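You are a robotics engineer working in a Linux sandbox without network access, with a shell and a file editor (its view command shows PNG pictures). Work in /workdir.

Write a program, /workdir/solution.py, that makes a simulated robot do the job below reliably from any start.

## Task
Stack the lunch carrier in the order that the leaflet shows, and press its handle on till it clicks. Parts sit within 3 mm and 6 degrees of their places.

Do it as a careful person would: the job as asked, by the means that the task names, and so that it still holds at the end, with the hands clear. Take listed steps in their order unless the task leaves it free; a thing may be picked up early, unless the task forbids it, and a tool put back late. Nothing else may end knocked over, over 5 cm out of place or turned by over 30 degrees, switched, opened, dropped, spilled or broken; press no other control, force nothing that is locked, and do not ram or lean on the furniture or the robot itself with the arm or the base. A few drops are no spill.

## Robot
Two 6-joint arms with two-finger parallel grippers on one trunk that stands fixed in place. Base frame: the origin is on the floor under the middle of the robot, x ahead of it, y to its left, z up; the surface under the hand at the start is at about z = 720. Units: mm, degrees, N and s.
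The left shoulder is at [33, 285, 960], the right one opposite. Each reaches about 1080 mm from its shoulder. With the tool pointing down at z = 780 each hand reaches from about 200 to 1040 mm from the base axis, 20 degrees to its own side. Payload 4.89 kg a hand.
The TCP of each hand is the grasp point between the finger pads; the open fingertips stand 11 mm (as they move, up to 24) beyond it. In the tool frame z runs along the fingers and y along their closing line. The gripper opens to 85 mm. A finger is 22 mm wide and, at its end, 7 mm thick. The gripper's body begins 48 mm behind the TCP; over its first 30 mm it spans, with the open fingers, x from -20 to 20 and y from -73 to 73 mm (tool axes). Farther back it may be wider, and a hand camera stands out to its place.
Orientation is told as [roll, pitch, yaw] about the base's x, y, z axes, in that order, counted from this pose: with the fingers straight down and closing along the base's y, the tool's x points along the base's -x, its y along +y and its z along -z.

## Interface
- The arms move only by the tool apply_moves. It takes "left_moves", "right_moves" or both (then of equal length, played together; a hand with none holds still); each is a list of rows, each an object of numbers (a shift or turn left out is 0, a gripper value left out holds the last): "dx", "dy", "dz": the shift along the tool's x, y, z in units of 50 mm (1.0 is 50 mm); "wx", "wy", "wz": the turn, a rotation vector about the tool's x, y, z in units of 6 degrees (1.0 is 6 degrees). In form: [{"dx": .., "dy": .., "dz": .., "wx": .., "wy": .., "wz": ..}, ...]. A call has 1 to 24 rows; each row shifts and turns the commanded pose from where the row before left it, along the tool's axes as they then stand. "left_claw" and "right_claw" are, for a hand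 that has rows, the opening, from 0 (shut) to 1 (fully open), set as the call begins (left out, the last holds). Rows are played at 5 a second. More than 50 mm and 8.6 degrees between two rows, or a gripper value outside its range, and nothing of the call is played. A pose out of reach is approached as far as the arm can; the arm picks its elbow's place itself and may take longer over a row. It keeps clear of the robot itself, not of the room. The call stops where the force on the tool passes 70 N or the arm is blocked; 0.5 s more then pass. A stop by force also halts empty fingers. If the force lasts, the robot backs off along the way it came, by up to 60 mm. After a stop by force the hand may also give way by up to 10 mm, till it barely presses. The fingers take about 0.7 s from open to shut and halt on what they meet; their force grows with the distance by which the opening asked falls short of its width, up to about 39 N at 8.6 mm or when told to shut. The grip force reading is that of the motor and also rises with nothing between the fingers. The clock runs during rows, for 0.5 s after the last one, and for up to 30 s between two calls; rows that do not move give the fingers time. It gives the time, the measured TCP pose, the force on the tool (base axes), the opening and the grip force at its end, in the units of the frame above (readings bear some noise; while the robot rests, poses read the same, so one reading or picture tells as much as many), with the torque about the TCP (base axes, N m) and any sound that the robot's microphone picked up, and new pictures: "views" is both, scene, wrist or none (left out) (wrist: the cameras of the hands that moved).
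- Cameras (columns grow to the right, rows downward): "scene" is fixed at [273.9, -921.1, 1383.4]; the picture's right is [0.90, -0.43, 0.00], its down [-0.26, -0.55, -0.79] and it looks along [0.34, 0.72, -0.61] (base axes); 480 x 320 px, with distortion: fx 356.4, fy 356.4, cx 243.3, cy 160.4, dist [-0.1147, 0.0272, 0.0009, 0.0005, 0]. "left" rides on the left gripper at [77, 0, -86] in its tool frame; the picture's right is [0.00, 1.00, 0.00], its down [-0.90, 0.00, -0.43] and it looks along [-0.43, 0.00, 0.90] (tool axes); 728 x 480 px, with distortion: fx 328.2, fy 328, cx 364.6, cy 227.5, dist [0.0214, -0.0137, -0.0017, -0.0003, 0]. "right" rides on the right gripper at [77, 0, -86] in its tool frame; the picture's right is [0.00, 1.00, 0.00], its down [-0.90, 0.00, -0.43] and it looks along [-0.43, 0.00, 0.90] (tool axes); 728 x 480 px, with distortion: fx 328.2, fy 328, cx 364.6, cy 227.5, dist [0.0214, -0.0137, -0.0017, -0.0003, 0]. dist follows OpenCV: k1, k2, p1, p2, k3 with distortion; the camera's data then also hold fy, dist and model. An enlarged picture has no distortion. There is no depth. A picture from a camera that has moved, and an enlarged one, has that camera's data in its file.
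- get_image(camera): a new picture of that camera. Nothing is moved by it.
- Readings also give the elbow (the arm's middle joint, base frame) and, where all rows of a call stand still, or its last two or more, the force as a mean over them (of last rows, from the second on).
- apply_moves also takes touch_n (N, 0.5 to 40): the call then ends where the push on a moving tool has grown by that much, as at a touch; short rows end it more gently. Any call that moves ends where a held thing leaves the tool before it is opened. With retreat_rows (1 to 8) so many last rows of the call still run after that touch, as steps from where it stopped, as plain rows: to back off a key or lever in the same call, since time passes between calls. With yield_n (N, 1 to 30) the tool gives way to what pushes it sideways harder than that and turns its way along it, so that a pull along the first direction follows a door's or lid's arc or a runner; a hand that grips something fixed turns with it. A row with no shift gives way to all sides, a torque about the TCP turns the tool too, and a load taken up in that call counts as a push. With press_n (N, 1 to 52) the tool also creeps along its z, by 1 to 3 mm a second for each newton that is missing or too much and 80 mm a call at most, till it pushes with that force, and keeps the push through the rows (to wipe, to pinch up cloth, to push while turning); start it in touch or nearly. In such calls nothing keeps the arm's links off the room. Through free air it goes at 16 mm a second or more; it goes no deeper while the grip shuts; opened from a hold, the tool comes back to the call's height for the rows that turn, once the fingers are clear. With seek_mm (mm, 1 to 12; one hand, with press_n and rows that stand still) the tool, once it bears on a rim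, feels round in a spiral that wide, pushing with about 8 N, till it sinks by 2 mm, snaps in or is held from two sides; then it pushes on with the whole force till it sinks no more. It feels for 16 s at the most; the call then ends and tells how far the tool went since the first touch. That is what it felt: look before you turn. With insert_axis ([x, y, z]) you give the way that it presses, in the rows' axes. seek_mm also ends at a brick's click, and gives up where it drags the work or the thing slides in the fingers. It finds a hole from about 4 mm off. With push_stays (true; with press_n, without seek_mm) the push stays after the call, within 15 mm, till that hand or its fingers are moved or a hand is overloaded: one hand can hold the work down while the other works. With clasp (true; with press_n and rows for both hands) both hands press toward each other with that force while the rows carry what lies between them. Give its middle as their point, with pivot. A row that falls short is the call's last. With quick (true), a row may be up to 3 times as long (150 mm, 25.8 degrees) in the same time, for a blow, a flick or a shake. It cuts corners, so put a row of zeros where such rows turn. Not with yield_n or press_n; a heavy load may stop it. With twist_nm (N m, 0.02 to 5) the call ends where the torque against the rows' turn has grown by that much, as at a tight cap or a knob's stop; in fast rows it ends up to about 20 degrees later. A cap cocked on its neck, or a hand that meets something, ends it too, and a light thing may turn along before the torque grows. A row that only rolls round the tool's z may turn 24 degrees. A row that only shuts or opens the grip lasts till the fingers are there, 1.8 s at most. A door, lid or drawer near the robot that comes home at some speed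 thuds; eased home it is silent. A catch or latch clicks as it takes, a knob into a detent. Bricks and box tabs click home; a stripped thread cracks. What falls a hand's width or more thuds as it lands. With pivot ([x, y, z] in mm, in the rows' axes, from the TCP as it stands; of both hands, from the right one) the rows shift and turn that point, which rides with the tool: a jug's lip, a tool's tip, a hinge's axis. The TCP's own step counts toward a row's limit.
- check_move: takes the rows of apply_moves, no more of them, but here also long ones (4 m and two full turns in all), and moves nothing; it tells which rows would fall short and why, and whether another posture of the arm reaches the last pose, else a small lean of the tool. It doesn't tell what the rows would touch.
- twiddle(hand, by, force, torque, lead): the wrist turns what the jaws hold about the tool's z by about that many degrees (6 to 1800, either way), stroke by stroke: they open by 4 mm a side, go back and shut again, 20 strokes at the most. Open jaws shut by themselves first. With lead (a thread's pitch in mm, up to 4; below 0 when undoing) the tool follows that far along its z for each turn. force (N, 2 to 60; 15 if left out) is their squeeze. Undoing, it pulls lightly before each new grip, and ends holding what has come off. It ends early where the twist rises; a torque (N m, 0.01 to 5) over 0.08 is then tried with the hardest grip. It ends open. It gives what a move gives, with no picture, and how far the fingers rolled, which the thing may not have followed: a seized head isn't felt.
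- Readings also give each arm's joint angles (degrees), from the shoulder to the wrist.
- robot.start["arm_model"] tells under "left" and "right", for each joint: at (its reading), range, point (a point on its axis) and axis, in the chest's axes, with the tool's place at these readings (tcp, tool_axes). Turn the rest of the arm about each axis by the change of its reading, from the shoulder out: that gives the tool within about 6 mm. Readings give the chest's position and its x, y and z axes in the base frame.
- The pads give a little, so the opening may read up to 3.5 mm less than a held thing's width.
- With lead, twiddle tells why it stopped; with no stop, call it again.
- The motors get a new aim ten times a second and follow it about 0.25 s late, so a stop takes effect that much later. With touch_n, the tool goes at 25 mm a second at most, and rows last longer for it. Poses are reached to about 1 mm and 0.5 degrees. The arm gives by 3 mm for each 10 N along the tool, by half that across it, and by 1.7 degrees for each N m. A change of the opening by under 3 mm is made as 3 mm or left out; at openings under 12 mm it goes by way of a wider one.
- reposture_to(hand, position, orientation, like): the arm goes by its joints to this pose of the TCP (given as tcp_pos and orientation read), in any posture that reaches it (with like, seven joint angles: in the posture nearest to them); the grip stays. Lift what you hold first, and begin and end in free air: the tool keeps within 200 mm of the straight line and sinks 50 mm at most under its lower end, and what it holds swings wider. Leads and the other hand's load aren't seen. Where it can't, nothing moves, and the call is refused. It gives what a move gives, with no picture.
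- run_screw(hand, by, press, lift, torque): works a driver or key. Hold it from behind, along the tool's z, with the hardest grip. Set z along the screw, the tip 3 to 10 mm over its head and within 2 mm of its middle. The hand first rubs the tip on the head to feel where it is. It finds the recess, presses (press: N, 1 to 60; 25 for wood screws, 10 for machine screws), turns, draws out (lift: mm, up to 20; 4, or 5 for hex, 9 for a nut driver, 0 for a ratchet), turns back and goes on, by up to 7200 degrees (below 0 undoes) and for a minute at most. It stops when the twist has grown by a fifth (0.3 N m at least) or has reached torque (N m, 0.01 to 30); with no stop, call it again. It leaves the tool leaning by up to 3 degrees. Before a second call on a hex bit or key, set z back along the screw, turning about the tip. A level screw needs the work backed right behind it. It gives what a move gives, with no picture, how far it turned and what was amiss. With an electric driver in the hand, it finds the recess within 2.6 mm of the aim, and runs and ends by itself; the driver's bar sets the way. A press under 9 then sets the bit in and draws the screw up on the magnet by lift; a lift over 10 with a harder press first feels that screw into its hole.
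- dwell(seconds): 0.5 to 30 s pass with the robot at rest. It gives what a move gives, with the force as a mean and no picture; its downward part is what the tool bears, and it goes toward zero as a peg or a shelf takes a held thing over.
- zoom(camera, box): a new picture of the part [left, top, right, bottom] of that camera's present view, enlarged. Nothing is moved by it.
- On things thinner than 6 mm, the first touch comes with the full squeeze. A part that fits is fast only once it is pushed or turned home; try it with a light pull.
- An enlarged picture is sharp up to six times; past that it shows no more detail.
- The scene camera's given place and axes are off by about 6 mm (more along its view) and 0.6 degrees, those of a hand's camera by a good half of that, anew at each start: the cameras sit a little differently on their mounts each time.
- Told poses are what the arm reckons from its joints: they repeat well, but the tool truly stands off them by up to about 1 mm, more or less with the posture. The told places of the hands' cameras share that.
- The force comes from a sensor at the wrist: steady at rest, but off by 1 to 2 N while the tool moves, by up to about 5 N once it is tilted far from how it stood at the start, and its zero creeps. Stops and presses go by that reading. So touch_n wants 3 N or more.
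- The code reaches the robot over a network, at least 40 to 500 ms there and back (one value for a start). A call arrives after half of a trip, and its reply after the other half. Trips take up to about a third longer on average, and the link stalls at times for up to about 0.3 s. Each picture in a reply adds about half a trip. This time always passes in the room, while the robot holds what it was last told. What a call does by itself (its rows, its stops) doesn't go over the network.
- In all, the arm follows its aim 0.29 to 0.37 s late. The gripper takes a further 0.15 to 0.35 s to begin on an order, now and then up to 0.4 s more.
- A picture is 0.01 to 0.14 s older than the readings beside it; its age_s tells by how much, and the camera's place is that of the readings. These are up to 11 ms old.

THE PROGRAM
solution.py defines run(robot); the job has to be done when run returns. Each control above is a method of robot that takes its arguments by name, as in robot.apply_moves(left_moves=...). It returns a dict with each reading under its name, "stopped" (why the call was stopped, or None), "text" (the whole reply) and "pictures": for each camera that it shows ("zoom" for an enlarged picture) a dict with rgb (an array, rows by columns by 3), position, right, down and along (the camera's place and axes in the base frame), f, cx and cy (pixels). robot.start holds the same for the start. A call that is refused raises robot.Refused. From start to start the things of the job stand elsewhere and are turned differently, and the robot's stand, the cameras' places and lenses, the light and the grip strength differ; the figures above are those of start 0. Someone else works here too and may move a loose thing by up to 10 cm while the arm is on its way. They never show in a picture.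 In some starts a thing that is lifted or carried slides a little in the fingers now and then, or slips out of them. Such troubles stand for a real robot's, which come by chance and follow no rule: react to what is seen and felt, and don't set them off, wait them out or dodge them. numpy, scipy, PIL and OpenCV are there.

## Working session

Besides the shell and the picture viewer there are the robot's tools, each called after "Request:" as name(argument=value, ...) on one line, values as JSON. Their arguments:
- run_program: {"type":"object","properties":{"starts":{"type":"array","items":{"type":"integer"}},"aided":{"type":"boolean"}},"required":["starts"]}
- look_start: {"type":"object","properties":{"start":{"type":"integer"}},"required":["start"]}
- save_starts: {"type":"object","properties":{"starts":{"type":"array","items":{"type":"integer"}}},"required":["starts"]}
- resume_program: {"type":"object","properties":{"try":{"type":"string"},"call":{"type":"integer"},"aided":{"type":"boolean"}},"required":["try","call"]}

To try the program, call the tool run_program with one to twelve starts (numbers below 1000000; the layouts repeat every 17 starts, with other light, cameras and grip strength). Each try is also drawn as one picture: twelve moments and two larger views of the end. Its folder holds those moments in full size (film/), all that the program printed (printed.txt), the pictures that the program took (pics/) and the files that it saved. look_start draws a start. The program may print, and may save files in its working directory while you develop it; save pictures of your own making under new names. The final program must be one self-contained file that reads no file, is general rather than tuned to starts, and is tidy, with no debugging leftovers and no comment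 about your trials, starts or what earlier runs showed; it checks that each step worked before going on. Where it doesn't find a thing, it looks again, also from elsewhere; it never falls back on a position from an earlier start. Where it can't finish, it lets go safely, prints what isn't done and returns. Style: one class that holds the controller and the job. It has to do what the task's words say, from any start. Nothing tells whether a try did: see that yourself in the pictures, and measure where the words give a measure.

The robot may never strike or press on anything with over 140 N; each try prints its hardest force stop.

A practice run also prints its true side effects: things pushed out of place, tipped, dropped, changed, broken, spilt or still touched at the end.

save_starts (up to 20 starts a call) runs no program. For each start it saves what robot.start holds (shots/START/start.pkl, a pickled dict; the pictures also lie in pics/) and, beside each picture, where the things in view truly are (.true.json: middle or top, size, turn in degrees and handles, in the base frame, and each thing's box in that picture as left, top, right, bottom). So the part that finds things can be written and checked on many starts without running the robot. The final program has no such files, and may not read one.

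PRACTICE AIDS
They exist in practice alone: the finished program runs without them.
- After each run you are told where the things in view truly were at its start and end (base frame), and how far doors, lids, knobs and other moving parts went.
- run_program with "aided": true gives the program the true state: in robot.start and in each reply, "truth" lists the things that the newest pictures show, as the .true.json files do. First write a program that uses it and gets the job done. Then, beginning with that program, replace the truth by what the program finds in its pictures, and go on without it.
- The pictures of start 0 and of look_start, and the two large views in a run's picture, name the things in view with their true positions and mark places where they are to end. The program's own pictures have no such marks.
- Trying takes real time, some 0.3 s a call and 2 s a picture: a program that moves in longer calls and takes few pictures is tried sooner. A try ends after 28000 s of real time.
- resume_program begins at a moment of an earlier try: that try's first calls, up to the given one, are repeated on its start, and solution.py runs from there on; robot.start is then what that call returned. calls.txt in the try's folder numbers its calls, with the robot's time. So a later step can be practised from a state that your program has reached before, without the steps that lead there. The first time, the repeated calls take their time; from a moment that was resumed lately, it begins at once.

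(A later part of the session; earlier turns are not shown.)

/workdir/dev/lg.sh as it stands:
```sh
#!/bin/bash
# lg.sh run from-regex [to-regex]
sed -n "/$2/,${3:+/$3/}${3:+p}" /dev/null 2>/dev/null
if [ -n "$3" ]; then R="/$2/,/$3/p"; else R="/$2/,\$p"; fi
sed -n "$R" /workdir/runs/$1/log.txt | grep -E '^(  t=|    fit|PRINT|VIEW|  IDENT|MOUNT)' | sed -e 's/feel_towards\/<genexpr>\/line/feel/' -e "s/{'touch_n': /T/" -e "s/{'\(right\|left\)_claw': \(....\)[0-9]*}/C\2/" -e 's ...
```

```bash
cd /workdir; W=150 dev/lg.sh 010_start2 'read_leaflet run' | grep -B62 'blue does not go on' | head -48
```

```text
 fit confirm ['red'] sup 0.88 n 322 merit 0.93 d [ 0.66 1.17 -1.81 -0.05 -0.13 0.03] at [685.69 -7.61 718.19 21.33 0.14]
 t=195.0 r feel n=11 [666.9, 42.8, 807.3] [-0.1, 0.2, 21.2] err 0.9 0.26 F [-0.2, -0.9, 0.2] w 22.1 T4} 
VIEW 31 right t=195.0 by look_at approach
 fit confirm ['red'] sup 0.86 n 278 merit 0.92 d [ 0.17 -0.12 -1.99 -0.12 -0.19 0.12] at [685.86 -7.72 718.01 21.46 0.22]
 t=197.4 r feel n=7 [666.4, 42.9, 781.6] [-0.1, 0.2, 21.2] err 1.3 0.34 F [-0.5, -0.3, 0.6] w 22.1 T4} 
VIEW 32 right t=197.4 by look_at approach
 fit confirm ['red'] sup 0.88 n 277 merit 0.89 d [-0.1 0.19 -2.26 -0.11 -0.17 0.02] at [685.75 -7.53 717.74 21.48 0.2 ]
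 t=199.5 r take/grasp/set_fingers n=3 [666.2, 42.8, 781.5] [-0.1, 0.2, 21.7] err 1.0 0.35 F [-0.5, -0.6, 0.3] w 5.3 {'right_claw': 0.0} 
 t=201.1 r take/rise/line n=4 [666.1, 43.0, 831.8] [0.1, 0.2, 21.7] err 0.7 0.29 F [0.2, 0.0, -2.0] w 5.3 
 t=210.6 r put_on/sight_carrier/travel n=38 [759.2, -417.7, 1009.5] [0.1, 0.3, 5.4] err 0.6 0.04 F [-0.9, -0.4, -2.6] w 5.3 
VIEW 33 right t=210.6 by look_at sight_carrier
 fit confirm carrier sup 0.82 n 570 merit 0.89 d [-0.34 0.21 -0.03 0.27 0.12 -0.43] at [ 748.12 -312.14 719.97 4.76 0.29]
 fit refine_straps ['frame'] sup 0.77 n 213 merit 0.82 d [ 0.2 -1.01 -0.02 0.01 0.01 0.2 ] at [ 748.32 -313.14 719.98 4.96 0.02]
 t=214.0 r install/put_on/travel n=11 [744.3, -259.5, 999.3] [0.1, 0.3, 5.4] err 0.6 0.22 F [-0.2, -1.0, -1.9] w 4.3 
VIEW 34 right t=214.0 by line_up put_on
 fit measure_load ['red'] sup 0.75 n 248 merit 0.76 d [ 0.34 -0.09 -7.96 0.25 0.38 -1.23] at [ 749.02 -313.02 927.14 3.92 0.44]
 fit line_up carrier sup 0.66 n 267 merit 0.76 d [-0.17 1.55 -0.21 -0. -0. -0.01] at [ 748.15 -311.59 719.78 4.95 0.01]
 fit refine_straps ['frame'] sup 0.64 n 85 merit 0.23 d [ 0.31 -0.81 0.13 -0. 0. 0.09] at [ 748.63 -313.95 720.13 5.05 0. ]
 t=215.5 r put_on/line_up/settle n=2 [742.2, -259.3, 1007.1] [-0.2, -0.3, 6.4] err 1.0 0.29 F [-0.5, -0.3, -2.3] w 4.3 
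 t=218.1 r feel n=9 [743.0, -260.2, 962.6] [-0.1, -0.3, 6.4] err 0.8 0.25 F [-0.8, -0.9, -1.9] w 4.3 T4} 
VIEW 35 right t=218.1 by line_up put_on
 fit measure_load ['red'] sup 0.75 n 249 merit 0.75 d [-0.25 0.35 0.32 0.2 0.11 -0.02] at [ 749.34 -313.96 891.03 4.91 0.3 ]
 fit line_up carrier sup 0.65 n 245 merit 0.80 d [-0.13 2.28 -0.17 -0. -0. -0.17] at [ 748.5 -311.68 719.97 4.89 0. ]
 fit refine_straps ['frame'] sup 0.69 n 75 merit 0.26 d [ 0.53 -0.63 0.13 -0. 0. -0.16] at [ 749.16 -314.58 720.13 4.89 0. ]
 t=219.6 r put_on/line_up/settle n=2 [742.9, -260.4, 961.1] [-0.4, -0.3, 6.4] err 0.8 0.19 F [-0.3, -0.1, -1.7] w 4.3 
 t=222.3 r feel n=13 [743.2, -261.3, 950.9] [-0.6, -0.1, 6.3] err 7.6 0.20 F [0.2, -0.3, -1.3] w 4.3 T3.5} stopped in row 10 (right hand): the force o
 t=223.5 r install/put_on/line n=2 [743.5, -260.9, 961.8] [-0.5, -0.1, 6.3] err 0.5 0.10 F [-0.3, -0.1, -3.0] w 4.3 
VIEW 36 right t=223.5 by line_up put_on
 fit measure_load ['red'] sup 0.75 n 249 merit 0.77 d [ 0.81 -0.45 0.44 -0.52 -0.95 -0.11] at [ 750.46 -315.57 890.94 4.78 1.09]
 fit line_up carrier sup 0.65 n 251 merit 0.79 d [-0.89 2.91 -0.2 -0. -0. -0.06] at [ 748.28 -311.68 719.93 4.83 0. ]
 fit refine_straps ['frame'] sup 0.70 n 76 merit 0.26 d [-0.31 -0.12 0.01 -0. 0. -0.38] at [ 748.85 -314.7 720.01 4.51 0. ]
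 t=225.1 r put_on/line_up/settle n=2 [742.5, -260.6, 962.3] [0.5, 0.9, 6.3] err 1.1 0.40 F [0.3, 0.0, -2.7] w 4.3 
 t=227.6 r feel n=13 [743.5, -260.5, 951.9] [0.5, 0.9, 6.3] err 9.1 0.30 F [-0.5, -0.4, -1.8] w 4.3 T3.5} stopped in row 10 (right hand): the force on
 t=228.8 r install/put_on/line n=2 [743.2, -260.4, 962.0] [0.5, 0.9, 6.3] err 0.3 0.00 F [-0.7, -0.4, -1.9] w 4.3 
VIEW 37 right t=228.8 by line_up put_on
 fit measure_load ['red'] sup 0.74 n 249 merit 0.76 d [ 0.86 0.07 -0.02 0.06 -1. -0.05] at [ 749.47 -313.74 890.1 4.71 0.93]
 fit line_up carrier sup 0.48 n 234 merit 0.59 d [-0.09 0.03 0.07 0. -0. -0.27] at [ 748.77 -314.67 720.07 4.24 0. ]
 fit refine_straps ['frame'] sup 0.69 n 70 merit 0.22 d [-0.31 0.23 -0.05 -0. 0. -0.38] at [ 748.55 -314.47 719.95 4.12 0. ]
 t=230.3 r put_on/line_up/settle n=2 [744.6, -261.2, 962.3] [0.2, 1.3, 5.8] err 0.8 0.47 F [-0.6, 0.0, -2.5] w 4.3 
 t=233.0 r feel n=13 [744.0, -260.9, 950.9] [0.1, 1.5, 5.9] err 8.5 0.23 F [-0.7, -0.3, -1.4] w 4.3 T3.5} stopped in row 10 (right hand): the force on
 t=234.2 r install/put_on/line n=2 [744.1, -260.8, 962.6] [0.1, 1.5, 5.8] err 0.9 0.10 F [0.2, -0.1, -1.9] w 4.3 
VIEW 38 right t=234.2 by line_up put_on
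 fit measure_load ['red'] sup 0.76 n 249 merit 0.78 d [ 1.08 -0.07 -0.03 -0.06 -1.23 0.11] at [ 750.19 -314.72 890.78 4.32 1.46]
 fit line_up carrier sup 0.64 n 241 merit 0.77 d [-0.32 3.14 0.07 -0. -0. 0.28] at [ 748.23 -311.34 720.02 4.4 0. ]
 fit refine_straps ['frame'] sup 0.66 n 71 merit 0.21 d [ 0.21 -0.29 0.06 -0. 0. -0.16] at [ 748.75 -314.77 720.06 3.96 0. ]
 t=235.7 r put_on/line_up/settle n=2 [743.4, -260.9, 962.3] [0.3, 3.1, 5.3] err 0.3 0.26 F [0.1, -0.3, -2.1] w 4.3 
 t=238.5 r feel n=13 [743.9, -260.7, 951.5] [0.2, 2.7, 5.4] err 8.6 0.37 F [0.1, -0.7, -2.1] w 4.3 T3.5} stopped in row 10 (right hand): the force on 
 t=239.8 r install/put_on/line n=2 [743.8, -261.4, 962.1] [0.4, 3.2, 5.4] err 0.7 0.54 F [-0.1, -0.9, -3.0] w 4.3 
```

```bash
cd /workdir; ls src dev runs; wc -l src/*.py; cat dev/build.sh; cat src/a_head.py src/b_geo.py src/c_parts.py
```

```text
dev:
base.py
build.sh
cal.py
cal2.py
cal3.py
dbg.py
e1.py
e2.py
e3.py
f1.py
lf.py
lg.sh
lib.py
m.png
m2.png
mont.py
prof.py
scenes0.png
scenes1.png
shapes.py
t1.py
t2.py
truths.py
vis.py
x1.py

runs:
002_start0
003_start0
004_start1
005_start1
005_start10
006_start1
006_start10
007_start1
008_start1
009_start0
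009_start1
010_start1
010_start2
010_start3
010_start4

src:
a_head.py
b_geo.py
c_parts.py
d_pic.py
e_find.py
f_arm.py
g_job.py
h_work.py
   15 src/a_head.py
  157 src/b_geo.py
  126 src/c_parts.py
  116 src/d_pic.py
  197 src/e_find.py
   89 src/f_arm.py
  370 src/g_job.py
  406 src/h_work.py
 1476 total
#!/bin/bash
cd /workdir; cat src/[a-z]_*.py > solution.py
if [ "$1" != final ]; then echo "SAVE=${1:-1}" >> solution.py; cat dev/dbg.py >> solution.py; [ -n "$2" ] && cat "$2" >> solution.py; fi
python3 -m py_compile solution.py && wc -l solution.py
"""Stacks the lunch carrier in the order of its leaflet and presses the handle on.

Lengths are in mm, angles in degrees, poses are 4x4 matrices in the base frame.
"""
from itertools import product
from types import SimpleNamespace as Record

import cv2
import numpy as np
from scipy.optimize import least_squares
from scipy.spatial.transform import Rotation

X, Y, Z = np.eye(3)
TABLE = 720.0

# ---------------------------------------------------------------- poses

def unit(v):
    return v / np.maximum(np.linalg.norm(v, axis=-1, keepdims=True), 1e-9)


def turn(vector):
    """Rotation matrix of a rotation vector given in degrees."""
    return Rotation.from_rotvec(np.asarray(vector, float), degrees=True).as_matrix()


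def turn_vector(matrix):
    return Rotation.from_matrix(matrix).as_rotvec(degrees=True)


def pose(position=(0, 0, 0), rotation=np.eye(3)):
    matrix = np.eye(4)
    matrix[:3, :3], matrix[:3, 3] = rotation, position
    return matrix


def inverse(p):
    return np.linalg.inv(p)


def carry(p, points):
    return np.asarray(points, float) @ p[:3, :3].T + p[:3, 3]


def shifted(p, shift):
    return pose(p[:3, 3] + shift, p[:3, :3])


def nudged(p, step):
    """The pose shifted by step[:3] and turned about its own origin by step[3:]."""
    return pose(p[:3, 3] + step[:3], turn(step[3:]) @ p[:3, :3])


def difference(p, q):
    """The step that nudges q onto p."""
    return np.r_[p[:3, 3] - q[:3, 3], turn_vector(p[:3, :3] @ q[:3, :3].T)]


def heading(p):
    return np.degrees(np.arctan2(p[1, 0], p[0, 0]))


def wrapped(angle, period=360.0):
    return (angle + period / 2) % period - period / 2


def standing(x, y, yaw=0.0, z=TABLE):
    return pose([x, y, z], turn(yaw * Z))


def lean(p):
    """How far the pose's z axis is off the vertical."""
    return np.degrees(np.arccos(min(1.0, p[2, 2])))


HALF_TURN = pose(rotation=turn(180 * Z))


# ---------------------------------------------------------------- shapes
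# A shape has outline samples and solids that hide what lies behind them.
# A sample is a row: point, tangent, two half sides of the cross-section,
# its corner radius, and a flag for bars darker than their surroundings.

def bar(start, end, count, side_a=(0, 0, 0), side_b=(0, 0, 0), radius=0.0, dark=0):
    start, end = np.array(start, float), np.array(end, float)
    points = start + np.outer((np.arange(count) + 0.5) / count, end - start)
    return np.c_[points, np.tile(np.r_[unit(end - start), side_a, side_b, radius, dark], (count, 1))]


def ring(z, ring_radius, count, half_width=0.0, half_height=0.0, radius=0.0, dark=0):
    angle = (np.arange(count) + 0.5) * 2 * np.pi / count
    out = np.c_[np.cos(angle), np.sin(angle), 0 * angle]
    rest = np.tile(np.r_[half_height * Z, radius, dark], (count, 1))
    return np.c_[out * ring_radius + z * Z, np.cross(Z, out), out * half_width, rest]


def box_outline(centre, half, radius, counts):
    rows = []
    for i in range(3):
        along = np.eye(3)[i] * (half[i] - 2 * radius)
        sides = [np.eye(3)[j] * (half[j] - radius) for j in range(3) if j != i]
        if counts[i]:
            rows.append(bar(centre - along, centre + along, counts[i], *sides, radius))
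    return np.vstack(rows)


def moved_outline(rows, p):
    vectors = rows[:, 3:12].reshape(-1, 3) @ p[:3, :3].T
    return np.c_[carry(p, rows[:, :3]), vectors.reshape(-1, 9), rows[:, 12:]]


def both_ends(rows):
    rows = np.vstack(rows)
    return np.vstack([rows, moved_outline(rows, HALF_TURN)])


def box(centre, half, rotation=np.eye(3)):
    return pose(centre, rotation), np.array(half, float), False


def cylinder(centre, radius, half_length, rotation=np.eye(3)):
    return pose(centre, rotation), np.array([radius, radius, half_length], float), True


def placed(solids, p):
    return [(p @ place, half, is_round) for place, half, is_round in solids]


def hidden(eye, points, solids):
    """Which points have one of the solids between them and the eye."""
    covered = np.zeros(len(points), bool)
    for place, half, is_round in solids:
        origin = (eye - place[:3, 3]) @ place[:3, :3]
        ray = (points - eye) @ place[:3, :3]
        ray[np.abs(ray) < 1e-9] = 1e-9
        low, high = (-half - origin) / ray, (half - origin) / ray
        enter, leave = np.minimum(low, high).max(1), np.maximum(low, high).min(1)
        if is_round:
            a = (ray[:, :2] ** 2).sum(1)
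            b = ray[:, :2] @ origin[:2]
            root = np.sqrt(np.maximum(b * b - a * (origin[:2] @ origin[:2] - half[0] ** 2), 0))
            enter, leave = np.maximum(enter, (-b - root) / a), np.minimum(leave, (-b + root) / a)
        covered |= np.maximum(enter, 0) < np.minimum(leave, 1)
    return covered


def distances(points, solids):
    """Each point's distance to the nearest of the solids."""
    nearest = np.full(len(points), 1e3)
    for place, half, is_round in solids:
        local = np.abs((points - place[:3, 3]) @ place[:3, :3])
        beyond = local - half
        if is_round:
            beyond = np.c_[np.hypot(local[:, 0], local[:, 1]) - half[0], beyond[:, 2]]
        distance = np.linalg.norm(np.maximum(beyond, 0), axis=1) + np.minimum(beyond.max(1), 0)
        nearest = np.minimum(nearest, distance)
    return nearest


def silhouette(shape, p, eye):
    """Outline points of a shape as seen from the eye, with tangents, outward normals and dark flags."""
    rows = np.vstack([shape.outline, shape.outline])
    side = np.repeat([1.0, -1.0], len(shape.outline))[:, None]
    points = carry(p, rows[:, :3])
    tangent, a, b = (rows[:, i:i + 3] @ p[:3, :3].T for i in (3, 6, 9))
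    across = np.cross(tangent, unit(points - eye))
    normal = side * unit(across)
    for half_side in (a, b):
        points = points + half_side * np.sign((half_side * normal).sum(1, keepdims=True))
    return points + rows[:, 12:13] * normal, tangent, normal, rows[:, 13], np.linalg.norm(across, axis=1) > 0.2


# ---------------------------------------------------------------- the things of the job
# Origins lie in the middle of the underside; x runs through the ears, straps or sockets.
# "coarse" and "marks" are sparse templates that find a thing's place and its turn.

STRAP_OFFSET = 65.5
STRAP_TOP = 198.0
BASE_TOP = 3.5
TIN_HEIGHT = 54.6
TIN_WALL = 53.6
EAR_BOTTOM = 34.4
NESTING = 5.6
GRIP_HEIGHT = 39.9
CROSSBAR_HEIGHT = 3.4
SOCKET_DEPTH = 14.0
HUES = {"red": 2.0, "yellow": 45.0, "blue": 222.0}


def tin_shape():
    centre, half = np.array([65.6, 0, 41.0]), np.array([9.6, 13.4, 6.55])
    ear = [box_outline(centre, half, 0.9, (8, 12, 4))]
    for side in (1, -1):
        ear.append(bar([STRAP_OFFSET + 2.45 * side, -7, 47.75], [STRAP_OFFSET + 2.45 * side, 7, 47.75], 4))
        ear.append(bar([STRAP_OFFSET - 1.5, 7.95 * side, 47.75], [STRAP_OFFSET + 1.5, 7.95 * side, 47.75], 2))
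    marks = [bar([75, -11, 47], [75, 11, 47], 6), bar([59, 13.4, 47], [73, 13.4, 47], 4),
             bar([59, -13.4, 47], [73, -13.4, 47], 4)]
    return Record(outline=np.vstack([ring(53.7, TIN_WALL, 140, 1.6, 0.65, 0.2, dark=1), both_ends(ear)]),
                  solids=[cylinder([0, 0, 28.2], 55.1, 23.3), box(centre, half - 0.5),
                          box(centre * [-1, 1, 1], half - 0.5)],
                  coarse=np.vstack([ring(54, 55.3, 20), ring(54, 51.9, 19)]), marks=both_ends(marks), least_merit=0.6)


def frame_shape():
    x = STRAP_OFFSET
    end = [bar([53, 0, 1.2], [70, 0, 1.2], 7, 11.3 * Y, 1.2 * Z), bar([66, -10, 1.2], [66, 10, 1.2], 8, 5 * X, 1.2 * Z),
           bar([x, 0, 10], [x, 0, 189], 50, 1.45 * X, 6.9 * Y), bar([x, -2.8, 197], [x, 2.8, 197], 5, 0.65 * X, Z)]
    marks = [bar([x, -3, STRAP_TOP], [x, 3, STRAP_TOP], 1)]
    solids = [cylinder([0, 0, 1.2], 51.0, 1.7), box([0, 0, 1.2], [71, 11.3, 1.7])]
    for side in (1, -1):
        end.append(bar([x, 6.55 * side, 191.4], [x, 3.6 * side, 197.3], 4, 1.05 * X))
        marks.append(bar([x, 6.9 * side, 10], [x, 6.9 * side, 189], 14))
        solids += [box([x * side, 0, 95.4], [1.45, 6.9, 95.4]), box([x * side, 0, 191], [0.65, 3.8, 6])]
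    return Record(outline=np.vstack([ring(1.2, 51.0, 100, 0, 1.2), both_ends(end)]), solids=solids,
                  coarse=ring(2, 51.0, 36), marks=both_ends(marks), least_merit=0.48)


def lid_shape():
    return Record(outline=np.vstack([ring(6.95, 52.7, 120, 2.5, 0, 0.5), ring(25.4, 8.7, 40, 2, 4.4, 1, dark=1)]),
                  solids=[cylinder([0, 0, 6.95], 55.3, 1.5), cylinder([0, 0, 25.4], 11.2, 5.4)],
                  coarse=np.vstack([ring(7, 55.7, 28), ring(26, 12.3, 10)]), marks=None, least_merit=0.7)


def handle_shape():
    along_x = turn(90 * Y)
    centre, half = np.array([65.5, 0, 9.0]), np.array([8.4, 13.2, 9.0])
    end = [box_outline(centre, half, 1.0, (6, 9, 6)),
           bar([47, 0, GRIP_HEIGHT], [57, 0, GRIP_HEIGHT], 4, radius=2.9),
           bar([STRAP_OFFSET, 0, 19], [STRAP_OFFSET, 0, 31], 5, radius=2.9),
           moved_outline(ring(42.3, 6.7, 16, 1, 0.5, 1.5, dark=1), pose(GRIP_HEIGHT * Z, along_x))]
    middle = [bar([-41, 0, GRIP_HEIGHT], [41, 0, GRIP_HEIGHT], 36, radius=9.2, dark=1),
              bar([-54, 0, CROSSBAR_HEIGHT], [54, 0, CROSSBAR_HEIGHT], 36, 8 * Y, 1.2 * Z)]
    solids = [cylinder(GRIP_HEIGHT * Z, 9.0, 43.8, along_x), box(CROSSBAR_HEIGHT * Z, [58, 8, 1.2])]
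    for side in (1, -1):
        solids += [box(centre * [side, 1, 1], half - 0.5), cylinder([STRAP_OFFSET * side, 0, 26], 2.7, 11),
                   cylinder([53 * side, 0, GRIP_HEIGHT], 2.7, 9, along_x)]
    coarse = both_ends([bar([-42, 9.8, 0], [42, 9.8, 0], 9), bar([44.3, -6, 0], [44.3, 6, 0], 3)])
    return Record(outline=np.vstack(middle + [both_ends(end)]), solids=solids, coarse=coarse, marks=None,
                  least_merit=0.48)


LEAFLET_FACE = pose(rotation=np.c_[-Y, turn(30 * Y) @ Z, turn(30 * Y) @ -X])


def leaflet_shape():
    """The origin is the middle of the bottom edge, and the board leans back towards +x."""
    border = [bar([-205, 3, 0], [205, 3, 0], 50), bar([-205, 303, 0], [205, 303, 0], 20),
              bar([210, 6, 0], [210, 300, 0], 25), bar([-210, 6, 0], [-210, 300, 0], 25)]
    grid = [bar([x, 12, 0], [x, 270, 0], 16, radius=0.8, dark=1) for x in (-101, 0, 101)]
    grid.append(bar([-200, 142, 0], [200, 142, 0], 25, radius=0.8, dark=1))
    outline = moved_outline(np.vstack(border + grid), LEAFLET_FACE)
    return Record(outline=outline, solids=placed([box([0, 152, -6], [208, 149, 3])], LEAFLET_FACE),
                  coarse=outline[::3], marks=None, least_merit=0.48)


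TIN, FRAME, LID, HANDLE, LEAFLET = tin_shape(), frame_shape(), lid_shape(), handle_shape(), leaflet_shape()
SHAPES = {"frame": FRAME, "lid": LID, "handle": HANDLE, "leaflet": LEAFLET, **dict.fromkeys(HUES, TIN)}
HANDLE_ON_ITS_SIDE = pose(9.3 * Z, turn(100 * X)) @ pose(-GRIP_HEIGHT * Z)


def resting(p):
    """The nearest pose in which a thing rests on the table, unless it is clearly propped up."""
    rest = HANDLE_ON_ITS_SIDE if lean(p) > 45 else np.eye(4)
    foot = p @ inverse(rest)
    return p if foot[2, 3] > TABLE + 12 or lean(foot) > 4 else standing(*foot[:2, 3], heading(foot)) @ rest


def carrier_shape(stacked):
    """The frame together with the parts on it, which are given by their poses in the frame."""
    tins = [p for name, p in stacked.items() if name in HUES]
    if not tins:
        return FRAME
    straps = FRAME.outline[FRAME.outline[:, 2] > tins[-1][2, 3] + TIN_HEIGHT]
    outline = [straps, moved_outline(TIN.outline, tins[-1])]
    outline += [moved_outline(SHAPES[name].outline, p) for name, p in stacked.items() if name not in HUES]
    top = "lid" if "lid" in stacked else list(stacked)[-1]
    solids = FRAME.solids + [solid for name, p in stacked.items() for solid in placed(SHAPES[name].solids, p)]
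    return Record(outline=np.vstack(outline), solids=solids, coarse=moved_outline(SHAPES[top].coarse, stacked[top]),
                  marks=moved_outline(TIN.marks, tins[-1]), least_merit=0.5)


FINGERS_DOWN = np.diag([-1.0, 1.0, -1.0])


def fingertip(opening):
    """How far the fingertips stand beyond the TCP."""
    return float(np.interp(opening, [0, 25, 50, 70, 85], [24, 23.5, 20.5, 16, 11]))


def gripper_solids(opening):
    tip = fingertip(opening)
    solids = [box([0, 0, -80], [20, 75, 42])]
    for side in (1, -1):
        solids += [box([0, side * (opening / 2 + 7), tip - 25], [12.5, 8.5, 26]),
                   box([0, side * (opening / 2 + 16), tip - 55], [17, 19, 17])]
    return solids
```

```bash
cd /workdir; cat src/d_pic.py src/e_find.py
```

```text
# ---------------------------------------------------------------- pictures

def make_view(picture, mount=np.eye(4), solids=()):
    """A picture with its camera; mount corrects the told camera pose, solids are in the way."""
    axes = np.c_[picture["right"], picture["down"], picture["along"]]
    told = pose(picture["position"], Rotation.from_matrix(axes).as_matrix())
    image = picture["rgb"].astype(np.float32)
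    image *= 128 / max(float(np.median(image[::4, ::4])), 30)
    camera = told @ mount
    return Record(told=told, camera=camera, eye=camera[:3, 3], image=image, solids=list(solids), blurred={}, field=None,
                  focal=np.array([picture["f"], picture.get("fy", picture["f"])], float),
                  centre=np.array([picture["cx"], picture["cy"]], float),
                  dist=np.array(picture.get("dist", np.zeros(5)), float),
                  size=np.array(image.shape[1::-1], float))


def project(view, points):
    local = (np.asarray(points, float) - view.eye) @ view.camera[:3, :3]
    xy = np.clip(local[..., :2] / np.maximum(local[..., 2:], 1.0), -1.7, 1.7)
    if view.dist.any():
        k1, k2, p1, p2, k3 = view.dist
        x, y = xy[..., 0], xy[..., 1]
        r2 = np.minimum(x * x + y * y, 2.5)
        radial = 1 + r2 * (k1 + r2 * (k2 + r2 * k3))
        xy = np.stack([x * radial + 2 * p1 * x * y + p2 * (r2 + 2 * x * x),
                       y * radial + 2 * p2 * x * y + p1 * (r2 + 2 * y * y)], -1)
    return xy * view.focal + view.centre


def in_picture(view, points, margin=4):
    pixel = project(view, points)
    ahead = (points - view.eye) @ view.camera[:3, 2] > 20
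    return ahead & (pixel >= margin).all(-1) & (pixel < view.size - margin).all(-1)


def colours(view, points, blur=0.7):
    """The picture's colours where the points appear."""
    blur = max(0.5, round(2 * blur) / 2)
    if blur not in view.blurred:
        view.blurred[blur] = cv2.GaussianBlur(view.image, (0, 0), blur)
    pixel = project(view, points).astype(np.float32)
    count = pixel.size // 2
    grid = np.resize(pixel, (count // 256 + 1, 256, 2))
    found = cv2.remap(view.blurred[blur], grid, None, cv2.INTER_LINEAR, borderMode=cv2.BORDER_REPLICATE)
    return found.reshape(-1, 3)[:count].reshape(pixel.shape[:-1] + (3,))


def visible_outline(view, shape, p, others=()):
    points, tangent, normal, dark, usable = silhouette(shape, p, view.eye)
    usable &= in_picture(view, points)
    index = np.flatnonzero(usable)
    solids = placed(shape.solids, p) + view.solids + list(others)
    index = index[~hidden(view.eye, points[index] + 0.6 * normal[index], solids)]
    return Record(points=points[index], tangent=tangent[index], normal=normal[index], dark=dark[index], index=index)


def edges_near(view, outline, reach):
    """Offsets (mm) and strengths (0 to 1) of the picture's best edges across each outline point."""
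    depth = (outline.points - view.eye) @ view.camera[:3, 2]
    pixel_mm = np.median(depth) / view.focal[0]
    step = max(0.7 * pixel_mm, reach / 24)
    half = int(np.ceil(reach / step)) + 2
    offsets = np.arange(-half, half + 1) * step
    along = np.linspace(-1, 1, 5) * max(1.0, 2 * pixel_mm)
    grid = (outline.points[:, None, None] + outline.normal[:, None, None] * offsets[:, None, None]
            + outline.tangent[:, None, None] * along[:, None])
    profile = colours(view, grid, max(0.8, 0.8 * step / pixel_mm)).mean(2)
    slope = (profile[:, 2:] - profile[:, :-2]) / (profile[:, 1:-1].mean(2, keepdims=True) + 60) * 188
    light = slope.mean(2)
    size = np.sqrt(light ** 2 + 0.5 * ((slope - light[..., None]) ** 2).mean(2))
    size[(outline.dark[:, None] > 0) & (light < 0)] = 0
    left, middle, right = size[:, :-2], size[:, 1:-1], size[:, 2:]
    peak = (middle > left) & (middle >= right)
    place = offsets[2:-2] + step * np.where(peak, 0.5 * (left - right) / np.minimum(left - 2 * middle + right, -1e-6), 0)
    floor = max(2.0, 2.5 * np.quantile(size, 0.35))
    strength = peak * middle ** 2 / (middle ** 2 + floor ** 2)
    strength *= np.sqrt(middle / (cv2.dilate(middle, np.ones((1, 11), np.uint8)) + 1e-6))
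    best = np.argsort(-strength, 1)[:, :4]
    return np.take_along_axis(place, best, 1), np.take_along_axis(strength, best, 1), pixel_mm


def fit(views, shape, guess, freedom, reach=6.0, others=(), prior=None, axes=np.eye(3)):
    """Fits a shape's outline to the pictures.

    freedom holds the spreads of the six pose errors, in the given axes, about the prior (else the guess).
    The result has the pose, the share of the outline that lies on edges, and the information gained.
    """
    prior = guess if prior is None else prior
    basis = np.kron(np.eye(2), axes)
    stiffness = basis @ np.diag(1 / np.square(np.asarray(freedom, float))) @ basis.T
    result = Record(pose=guess, support=0.0, seen=0, information=np.zeros((6, 6)))
    for span in [s for s in (reach, reach / 2, reach / 4) if s > 2.0] + [2.0, 1.5]:
        p, rows = result.pose, []
        for view in views:
            outline = visible_outline(view, shape, p, others)
            if len(outline.points) >= 8:
                offset, strength, pixel_mm = edges_near(view, outline, span)
                lever = np.radians(np.cross(outline.points - p[:3, 3], outline.normal))
                rows.append((np.c_[outline.normal, lever], offset, strength,
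                             np.full((len(offset), 1), max(0.2, 0.6 * pixel_mm))))
        if not rows:
            return result
        jacobian, offset, strength, finest = (np.vstack(part) for part in zip(*rows))
        step, pull = np.zeros(6), difference(prior, p)
        for width in span * np.geomspace(0.5, 0.12, 12):
            width = np.maximum(width, finest)
            match = strength * np.exp(-0.5 * ((offset - (jacobian @ step)[:, None]) / width) ** 2)
            share = match / (match.sum(1, keepdims=True) + 0.15) / (6 * width ** 2)
            information = jacobian.T @ (jacobian * share.sum(1, keepdims=True))
            step = np.linalg.solve(information + stiffness, jacobian.T @ (share * offset).sum(1) + stiffness @ pull)
        match = strength * np.exp(-0.5 * ((offset - (jacobian @ step)[:, None]) / (2 * finest)) ** 2)
        result = Record(pose=nudged(p, step), support=float(match.max(1).mean()), seen=len(offset),
                        information=information)
    return result


# ---------------------------------------------------------------- finding things

ON_TABLE = (20, 20, 1.5, 0.15, 0.15, 10)
PROPPED_UP = (20, 20, 8, 5, 5, 10)


def edge_field(view):
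    """The edge direction at each pixel as a doubled angle, up to 1 long, and 0 where the hand is."""
    if view.field is None:
        image = cv2.GaussianBlur(view.image, (0, 0), 1.0)
        slope = cv2.Sobel(image, -1, 1, 0) + 1j * cv2.Sobel(image, -1, 0, 1)
        slope *= 47 / (image.mean(2, keepdims=True) + 60)
        energy = (np.abs(slope) ** 2).mean(2)
        field = (slope ** 2).mean(2) / (energy + max(4.0, 9 * np.quantile(energy, 0.35)))
        rows, columns = np.mgrid[:image.shape[0]:4, :image.shape[1]:4]
        rays = np.c_[(np.c_[columns.ravel(), rows.ravel()] - view.centre) / view.focal, np.ones(rows.size)]
        free = ~hidden(view.eye, carry(view.camera, 200 * rays), view.solids).reshape(rows.shape)
        field *= np.kron(free, np.ones((4, 4)))[:field.shape[0], :field.shape[1]]
        field[[0, -1]], field[:, [0, -1]] = 0, 0
        view.field = field.astype(np.complex64)
    return view.field


def agreement(view, points, tangents):
    """1 where an edge runs along the tangent at a point, -1 where it runs across, 0 where there is none."""
    pixel = project(view, points)
    way = (project(view, points + tangents) - pixel) @ [1, 1j]
    index = np.clip(np.rint(pixel), 0, view.size - 1).astype(int)
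    return -(edge_field(view)[index[..., 1], index[..., 0]] * np.conj(way) ** 2).real / (np.abs(way) ** 2 + 1e-9)


def match_template(view, template, spots, yaw):
    """How well the picture's edges follow a template at each of the spots."""
    template = moved_outline(template, standing(0, 0, yaw, 0))
    parts = np.array_split(spots[:, None], len(spots) // 2000 + 1)
    return np.concatenate([agreement(view, part + template[:, :3], template[:, 3:6]).mean(1) for part in parts])


def merit(view, shape, p, others=(), share=0.7):
    """How well a picture bears a pose out; it counts for less if under that share of the outline is in sight."""
    outline = visible_outline(view, shape, p, others)
    return agreement(view, outline.points, outline.tangent).sum() / max(len(outline.points), share * len(shape.outline))


def rated_fit(view, shape, guess, freedom, reach, others=(), share=0.7, **options):
    """A fit to one picture, with that picture, the fit's merit and whether that is good enough."""
    result = fit([view], shape, guess, freedom, reach, others, **options)
    result.view, result.merit = view, merit(view, shape, result.pose, others, share)
    result.good = result.merit > shape.least_merit
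    return result


def spots_in(low, high, z, step):
    x, y = np.meshgrid(np.arange(low[0], high[0] + step, step), np.arange(low[1], high[1] + step, step))
    return np.c_[x.ravel(), y.ravel(), np.full(x.size, z)]


def best_places(view, template, spots, yaws, count, least):
    """The best matches of a template that lie apart from each other, as poses."""
    if not len(spots):
        return []
    scores = np.zeros((len(yaws), len(spots)))
    for row, yaw in zip(scores, yaws):
        likely = np.argsort(-match_template(view, template[::4], spots, yaw))[:max(1500, len(spots) // 12)]
        row[likely] = match_template(view, template, spots[likely], yaw)
    best, found = scores.max(0), []
    while len(found) < count and best.max() > least:
        i = best.argmax()
        found.append(pose(spots[i], turn(yaws[scores[:, i].argmax()] * Z)))
        best[np.linalg.norm(spots - spots[i], axis=1) < 30] = 0
    return found


def best_turns(view, shape, place, count=2):
    """The turns about a place at which a shape's marks show best."""
    if shape.marks is None:
        return [place]
    spots, yaws = spots_in(place[:2, 3] - 2, place[:2, 3] + 2, place[2, 3], 2), np.arange(0, 180, 1.5)
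    scores, found = np.array([match_template(view, shape.marks, spots, yaw).max() for yaw in yaws]), []
    for _ in range(count):
        yaw = yaws[scores.argmax()]
        found.append(place @ pose(rotation=turn(yaw * Z)))
        scores[np.abs(wrapped(yaws - yaw, 180)) < 10] = -1
    return found


def hue_saturation(view, rgb):
    """Hue and saturation of colours, with the cast of the picture's grey parts taken out."""
    sample = view.image[::6, ::6].reshape(-1, 3)
    grey = np.median(sample[sample.min(1) >= np.median(sample.min(1))], 0)
    balanced = (rgb * (grey.mean() / grey) / 255).astype(np.float32)
    hsv = cv2.cvtColor(balanced.reshape(-1, 1, 3), cv2.COLOR_RGB2HSV).reshape(rgb.shape)
    return hsv[..., 0], hsv[..., 1]


def seen_colours(views, p, points):
    """Hue, saturation and brightness at those of a thing's points that are in sight."""
    points, found = carry(p, points), [np.zeros((0, 3))]
    for view in views:
        seen = points[in_picture(view, points) & ~hidden(view.eye, points, view.solids)]
        if len(seen):
            rgb = colours(view, seen)
            found.append(np.c_[(*hue_saturation(view, rgb), rgb.mean(1))])
    return np.vstack(found)


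def tin_colour(views, p):
    ears = [[x, y, 47.5] for x in (-72, -66, 66, 72) for y in (-10.5, 10.5)]
    hue, saturation, _ = seen_colours(views, p, ears).T
    for name, wanted in HUES.items():
        if len(hue) and np.mean((np.abs(wrapped(hue - wanted)) < 20) & (saturation > 0.35)) >= 0.6:
            return name
    return None


def looks_like_lid(views, p):
    knob = seen_colours(views, p, ring(31, 4, 6)[:, :3])
    top = seen_colours(views, p, ring(11, 40, 12)[:, :3])
    return len(knob) > 0 and len(top) > 0 and np.median(top[:, 1]) < 0.3 and \
        np.median(knob[:, 2]) < 0.7 * np.median(top[:, 2])


def is_wood(hue, saturation):
    return (np.abs(wrapped(hue - 14)) < 22) & (saturation > 0.22)


def guesses(view, shape, low, high, taken, level):
    """Poses at which a shape may rest at a level between two corners, clear of the taken solids."""
    def spots(z, step):
        grid = spots_in(low, high, z, step)
        return grid[in_picture(view, grid, -20) & (distances(grid + 10 * Z, taken) > 5)]

    if shape is LEAFLET:
        return best_places(view, shape.coarse, spots(level, 4), np.arange(-9, 10, 1.5), 2, 0.12)
    if shape is not HANDLE:
        places = best_places(view, shape.coarse, spots(level, 2.5), [0], 4, 0.2)
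        return [p for place in places for p in best_turns(view, shape, place)]
    found = []
    for rests in ([np.eye(4)], [HANDLE_ON_ITS_SIDE, HALF_TURN @ HANDLE_ON_ITS_SIDE]):
        height = carry(rests[0], GRIP_HEIGHT * Z)[2]
        grid = spots(level + height, 2.5)
        if len(grid):
            grid = grid[is_wood(*hue_saturation(view, colours(view, grid, 2)))]
        for place in best_places(view, shape.coarse, grid, np.arange(0, 180, 4), 2, 0.3):
            found += [shifted(place, -height * Z) @ rest for rest in rests]
    return found


def search(views, shape, low, high, others=(), freedom=ON_TABLE, level=TABLE):
    """Fits of a shape in the pictures, the best first, each with the view that shows it."""
    found = []
    for view in views:
        for guess in guesses(view, shape, low, high, others, level):
            found.append(rated_fit(view, shape, guess, freedom, 5.0, others))
    return sorted(found, key=lambda result: -result.merit)


def is_thing(name, result):
    """Whether a fit shows the thing of that name."""
    if name in HUES:
        return result.good and tin_colour([result.view], result.pose) == name
    return result.good and (name != "lid" or looks_like_lid([result.view], result.pose))


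def leaflet_order(view, leaflet):
    """The tins' colours from the bottom up in the leaflet's drawing of the finished carrier, or None."""
    grid = spots_in([28, 14], [76, 100], 0, 1.0)
    points = carry(leaflet @ LEAFLET_FACE, grid)
    hue, saturation = hue_saturation(view, colours(view, points))
    heights = {}
    for name, wanted in HUES.items():
        band = (np.abs(wrapped(hue - wanted)) < 18) & (saturation > 0.45) & in_picture(view, points)
        if band.sum() < 300 or np.std(grid[band, 1]) > 14:
            return None
        heights[name] = np.median(grid[band, 1])
    order = sorted(heights, key=heights.get)
    return order if min(np.diff([heights[name] for name in order])) > 14 else None


def solve_mount(sightings):
    """The camera mount that makes the sightings of one standing tin agree, and their worst disagreement."""
    first = sightings[0].pose
    weights = [np.linalg.inv(np.linalg.cholesky(
        np.linalg.inv(s.information + 1e-3 * np.eye(6)) + np.diag([0.25] * 3 + [0.05] * 3) ** 2)) for s in sightings]

    def errors(x):
        mount, tin = nudged(np.eye(4), x[:6]), standing(x[6], x[7], x[8], TABLE + x[9])
        return [difference(s.view.told @ mount @ inverse(s.view.camera) @ s.pose, tin) for s in sightings]

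    def residuals(x):
        return np.r_[np.concatenate([w @ e for w, e in zip(weights, errors(x))]),
                     x[:6] / [3, 3, 8, 0.5, 0.5, 0.5], x[9] / 0.7]

    x = least_squares(residuals, np.r_[np.zeros(6), first[:2, 3], heading(first), 0], loss="soft_l1", f_scale=2).x
    return nudged(np.eye(4), x[:6]), max(np.linalg.norm(e[:3]) for e in errors(x))
```

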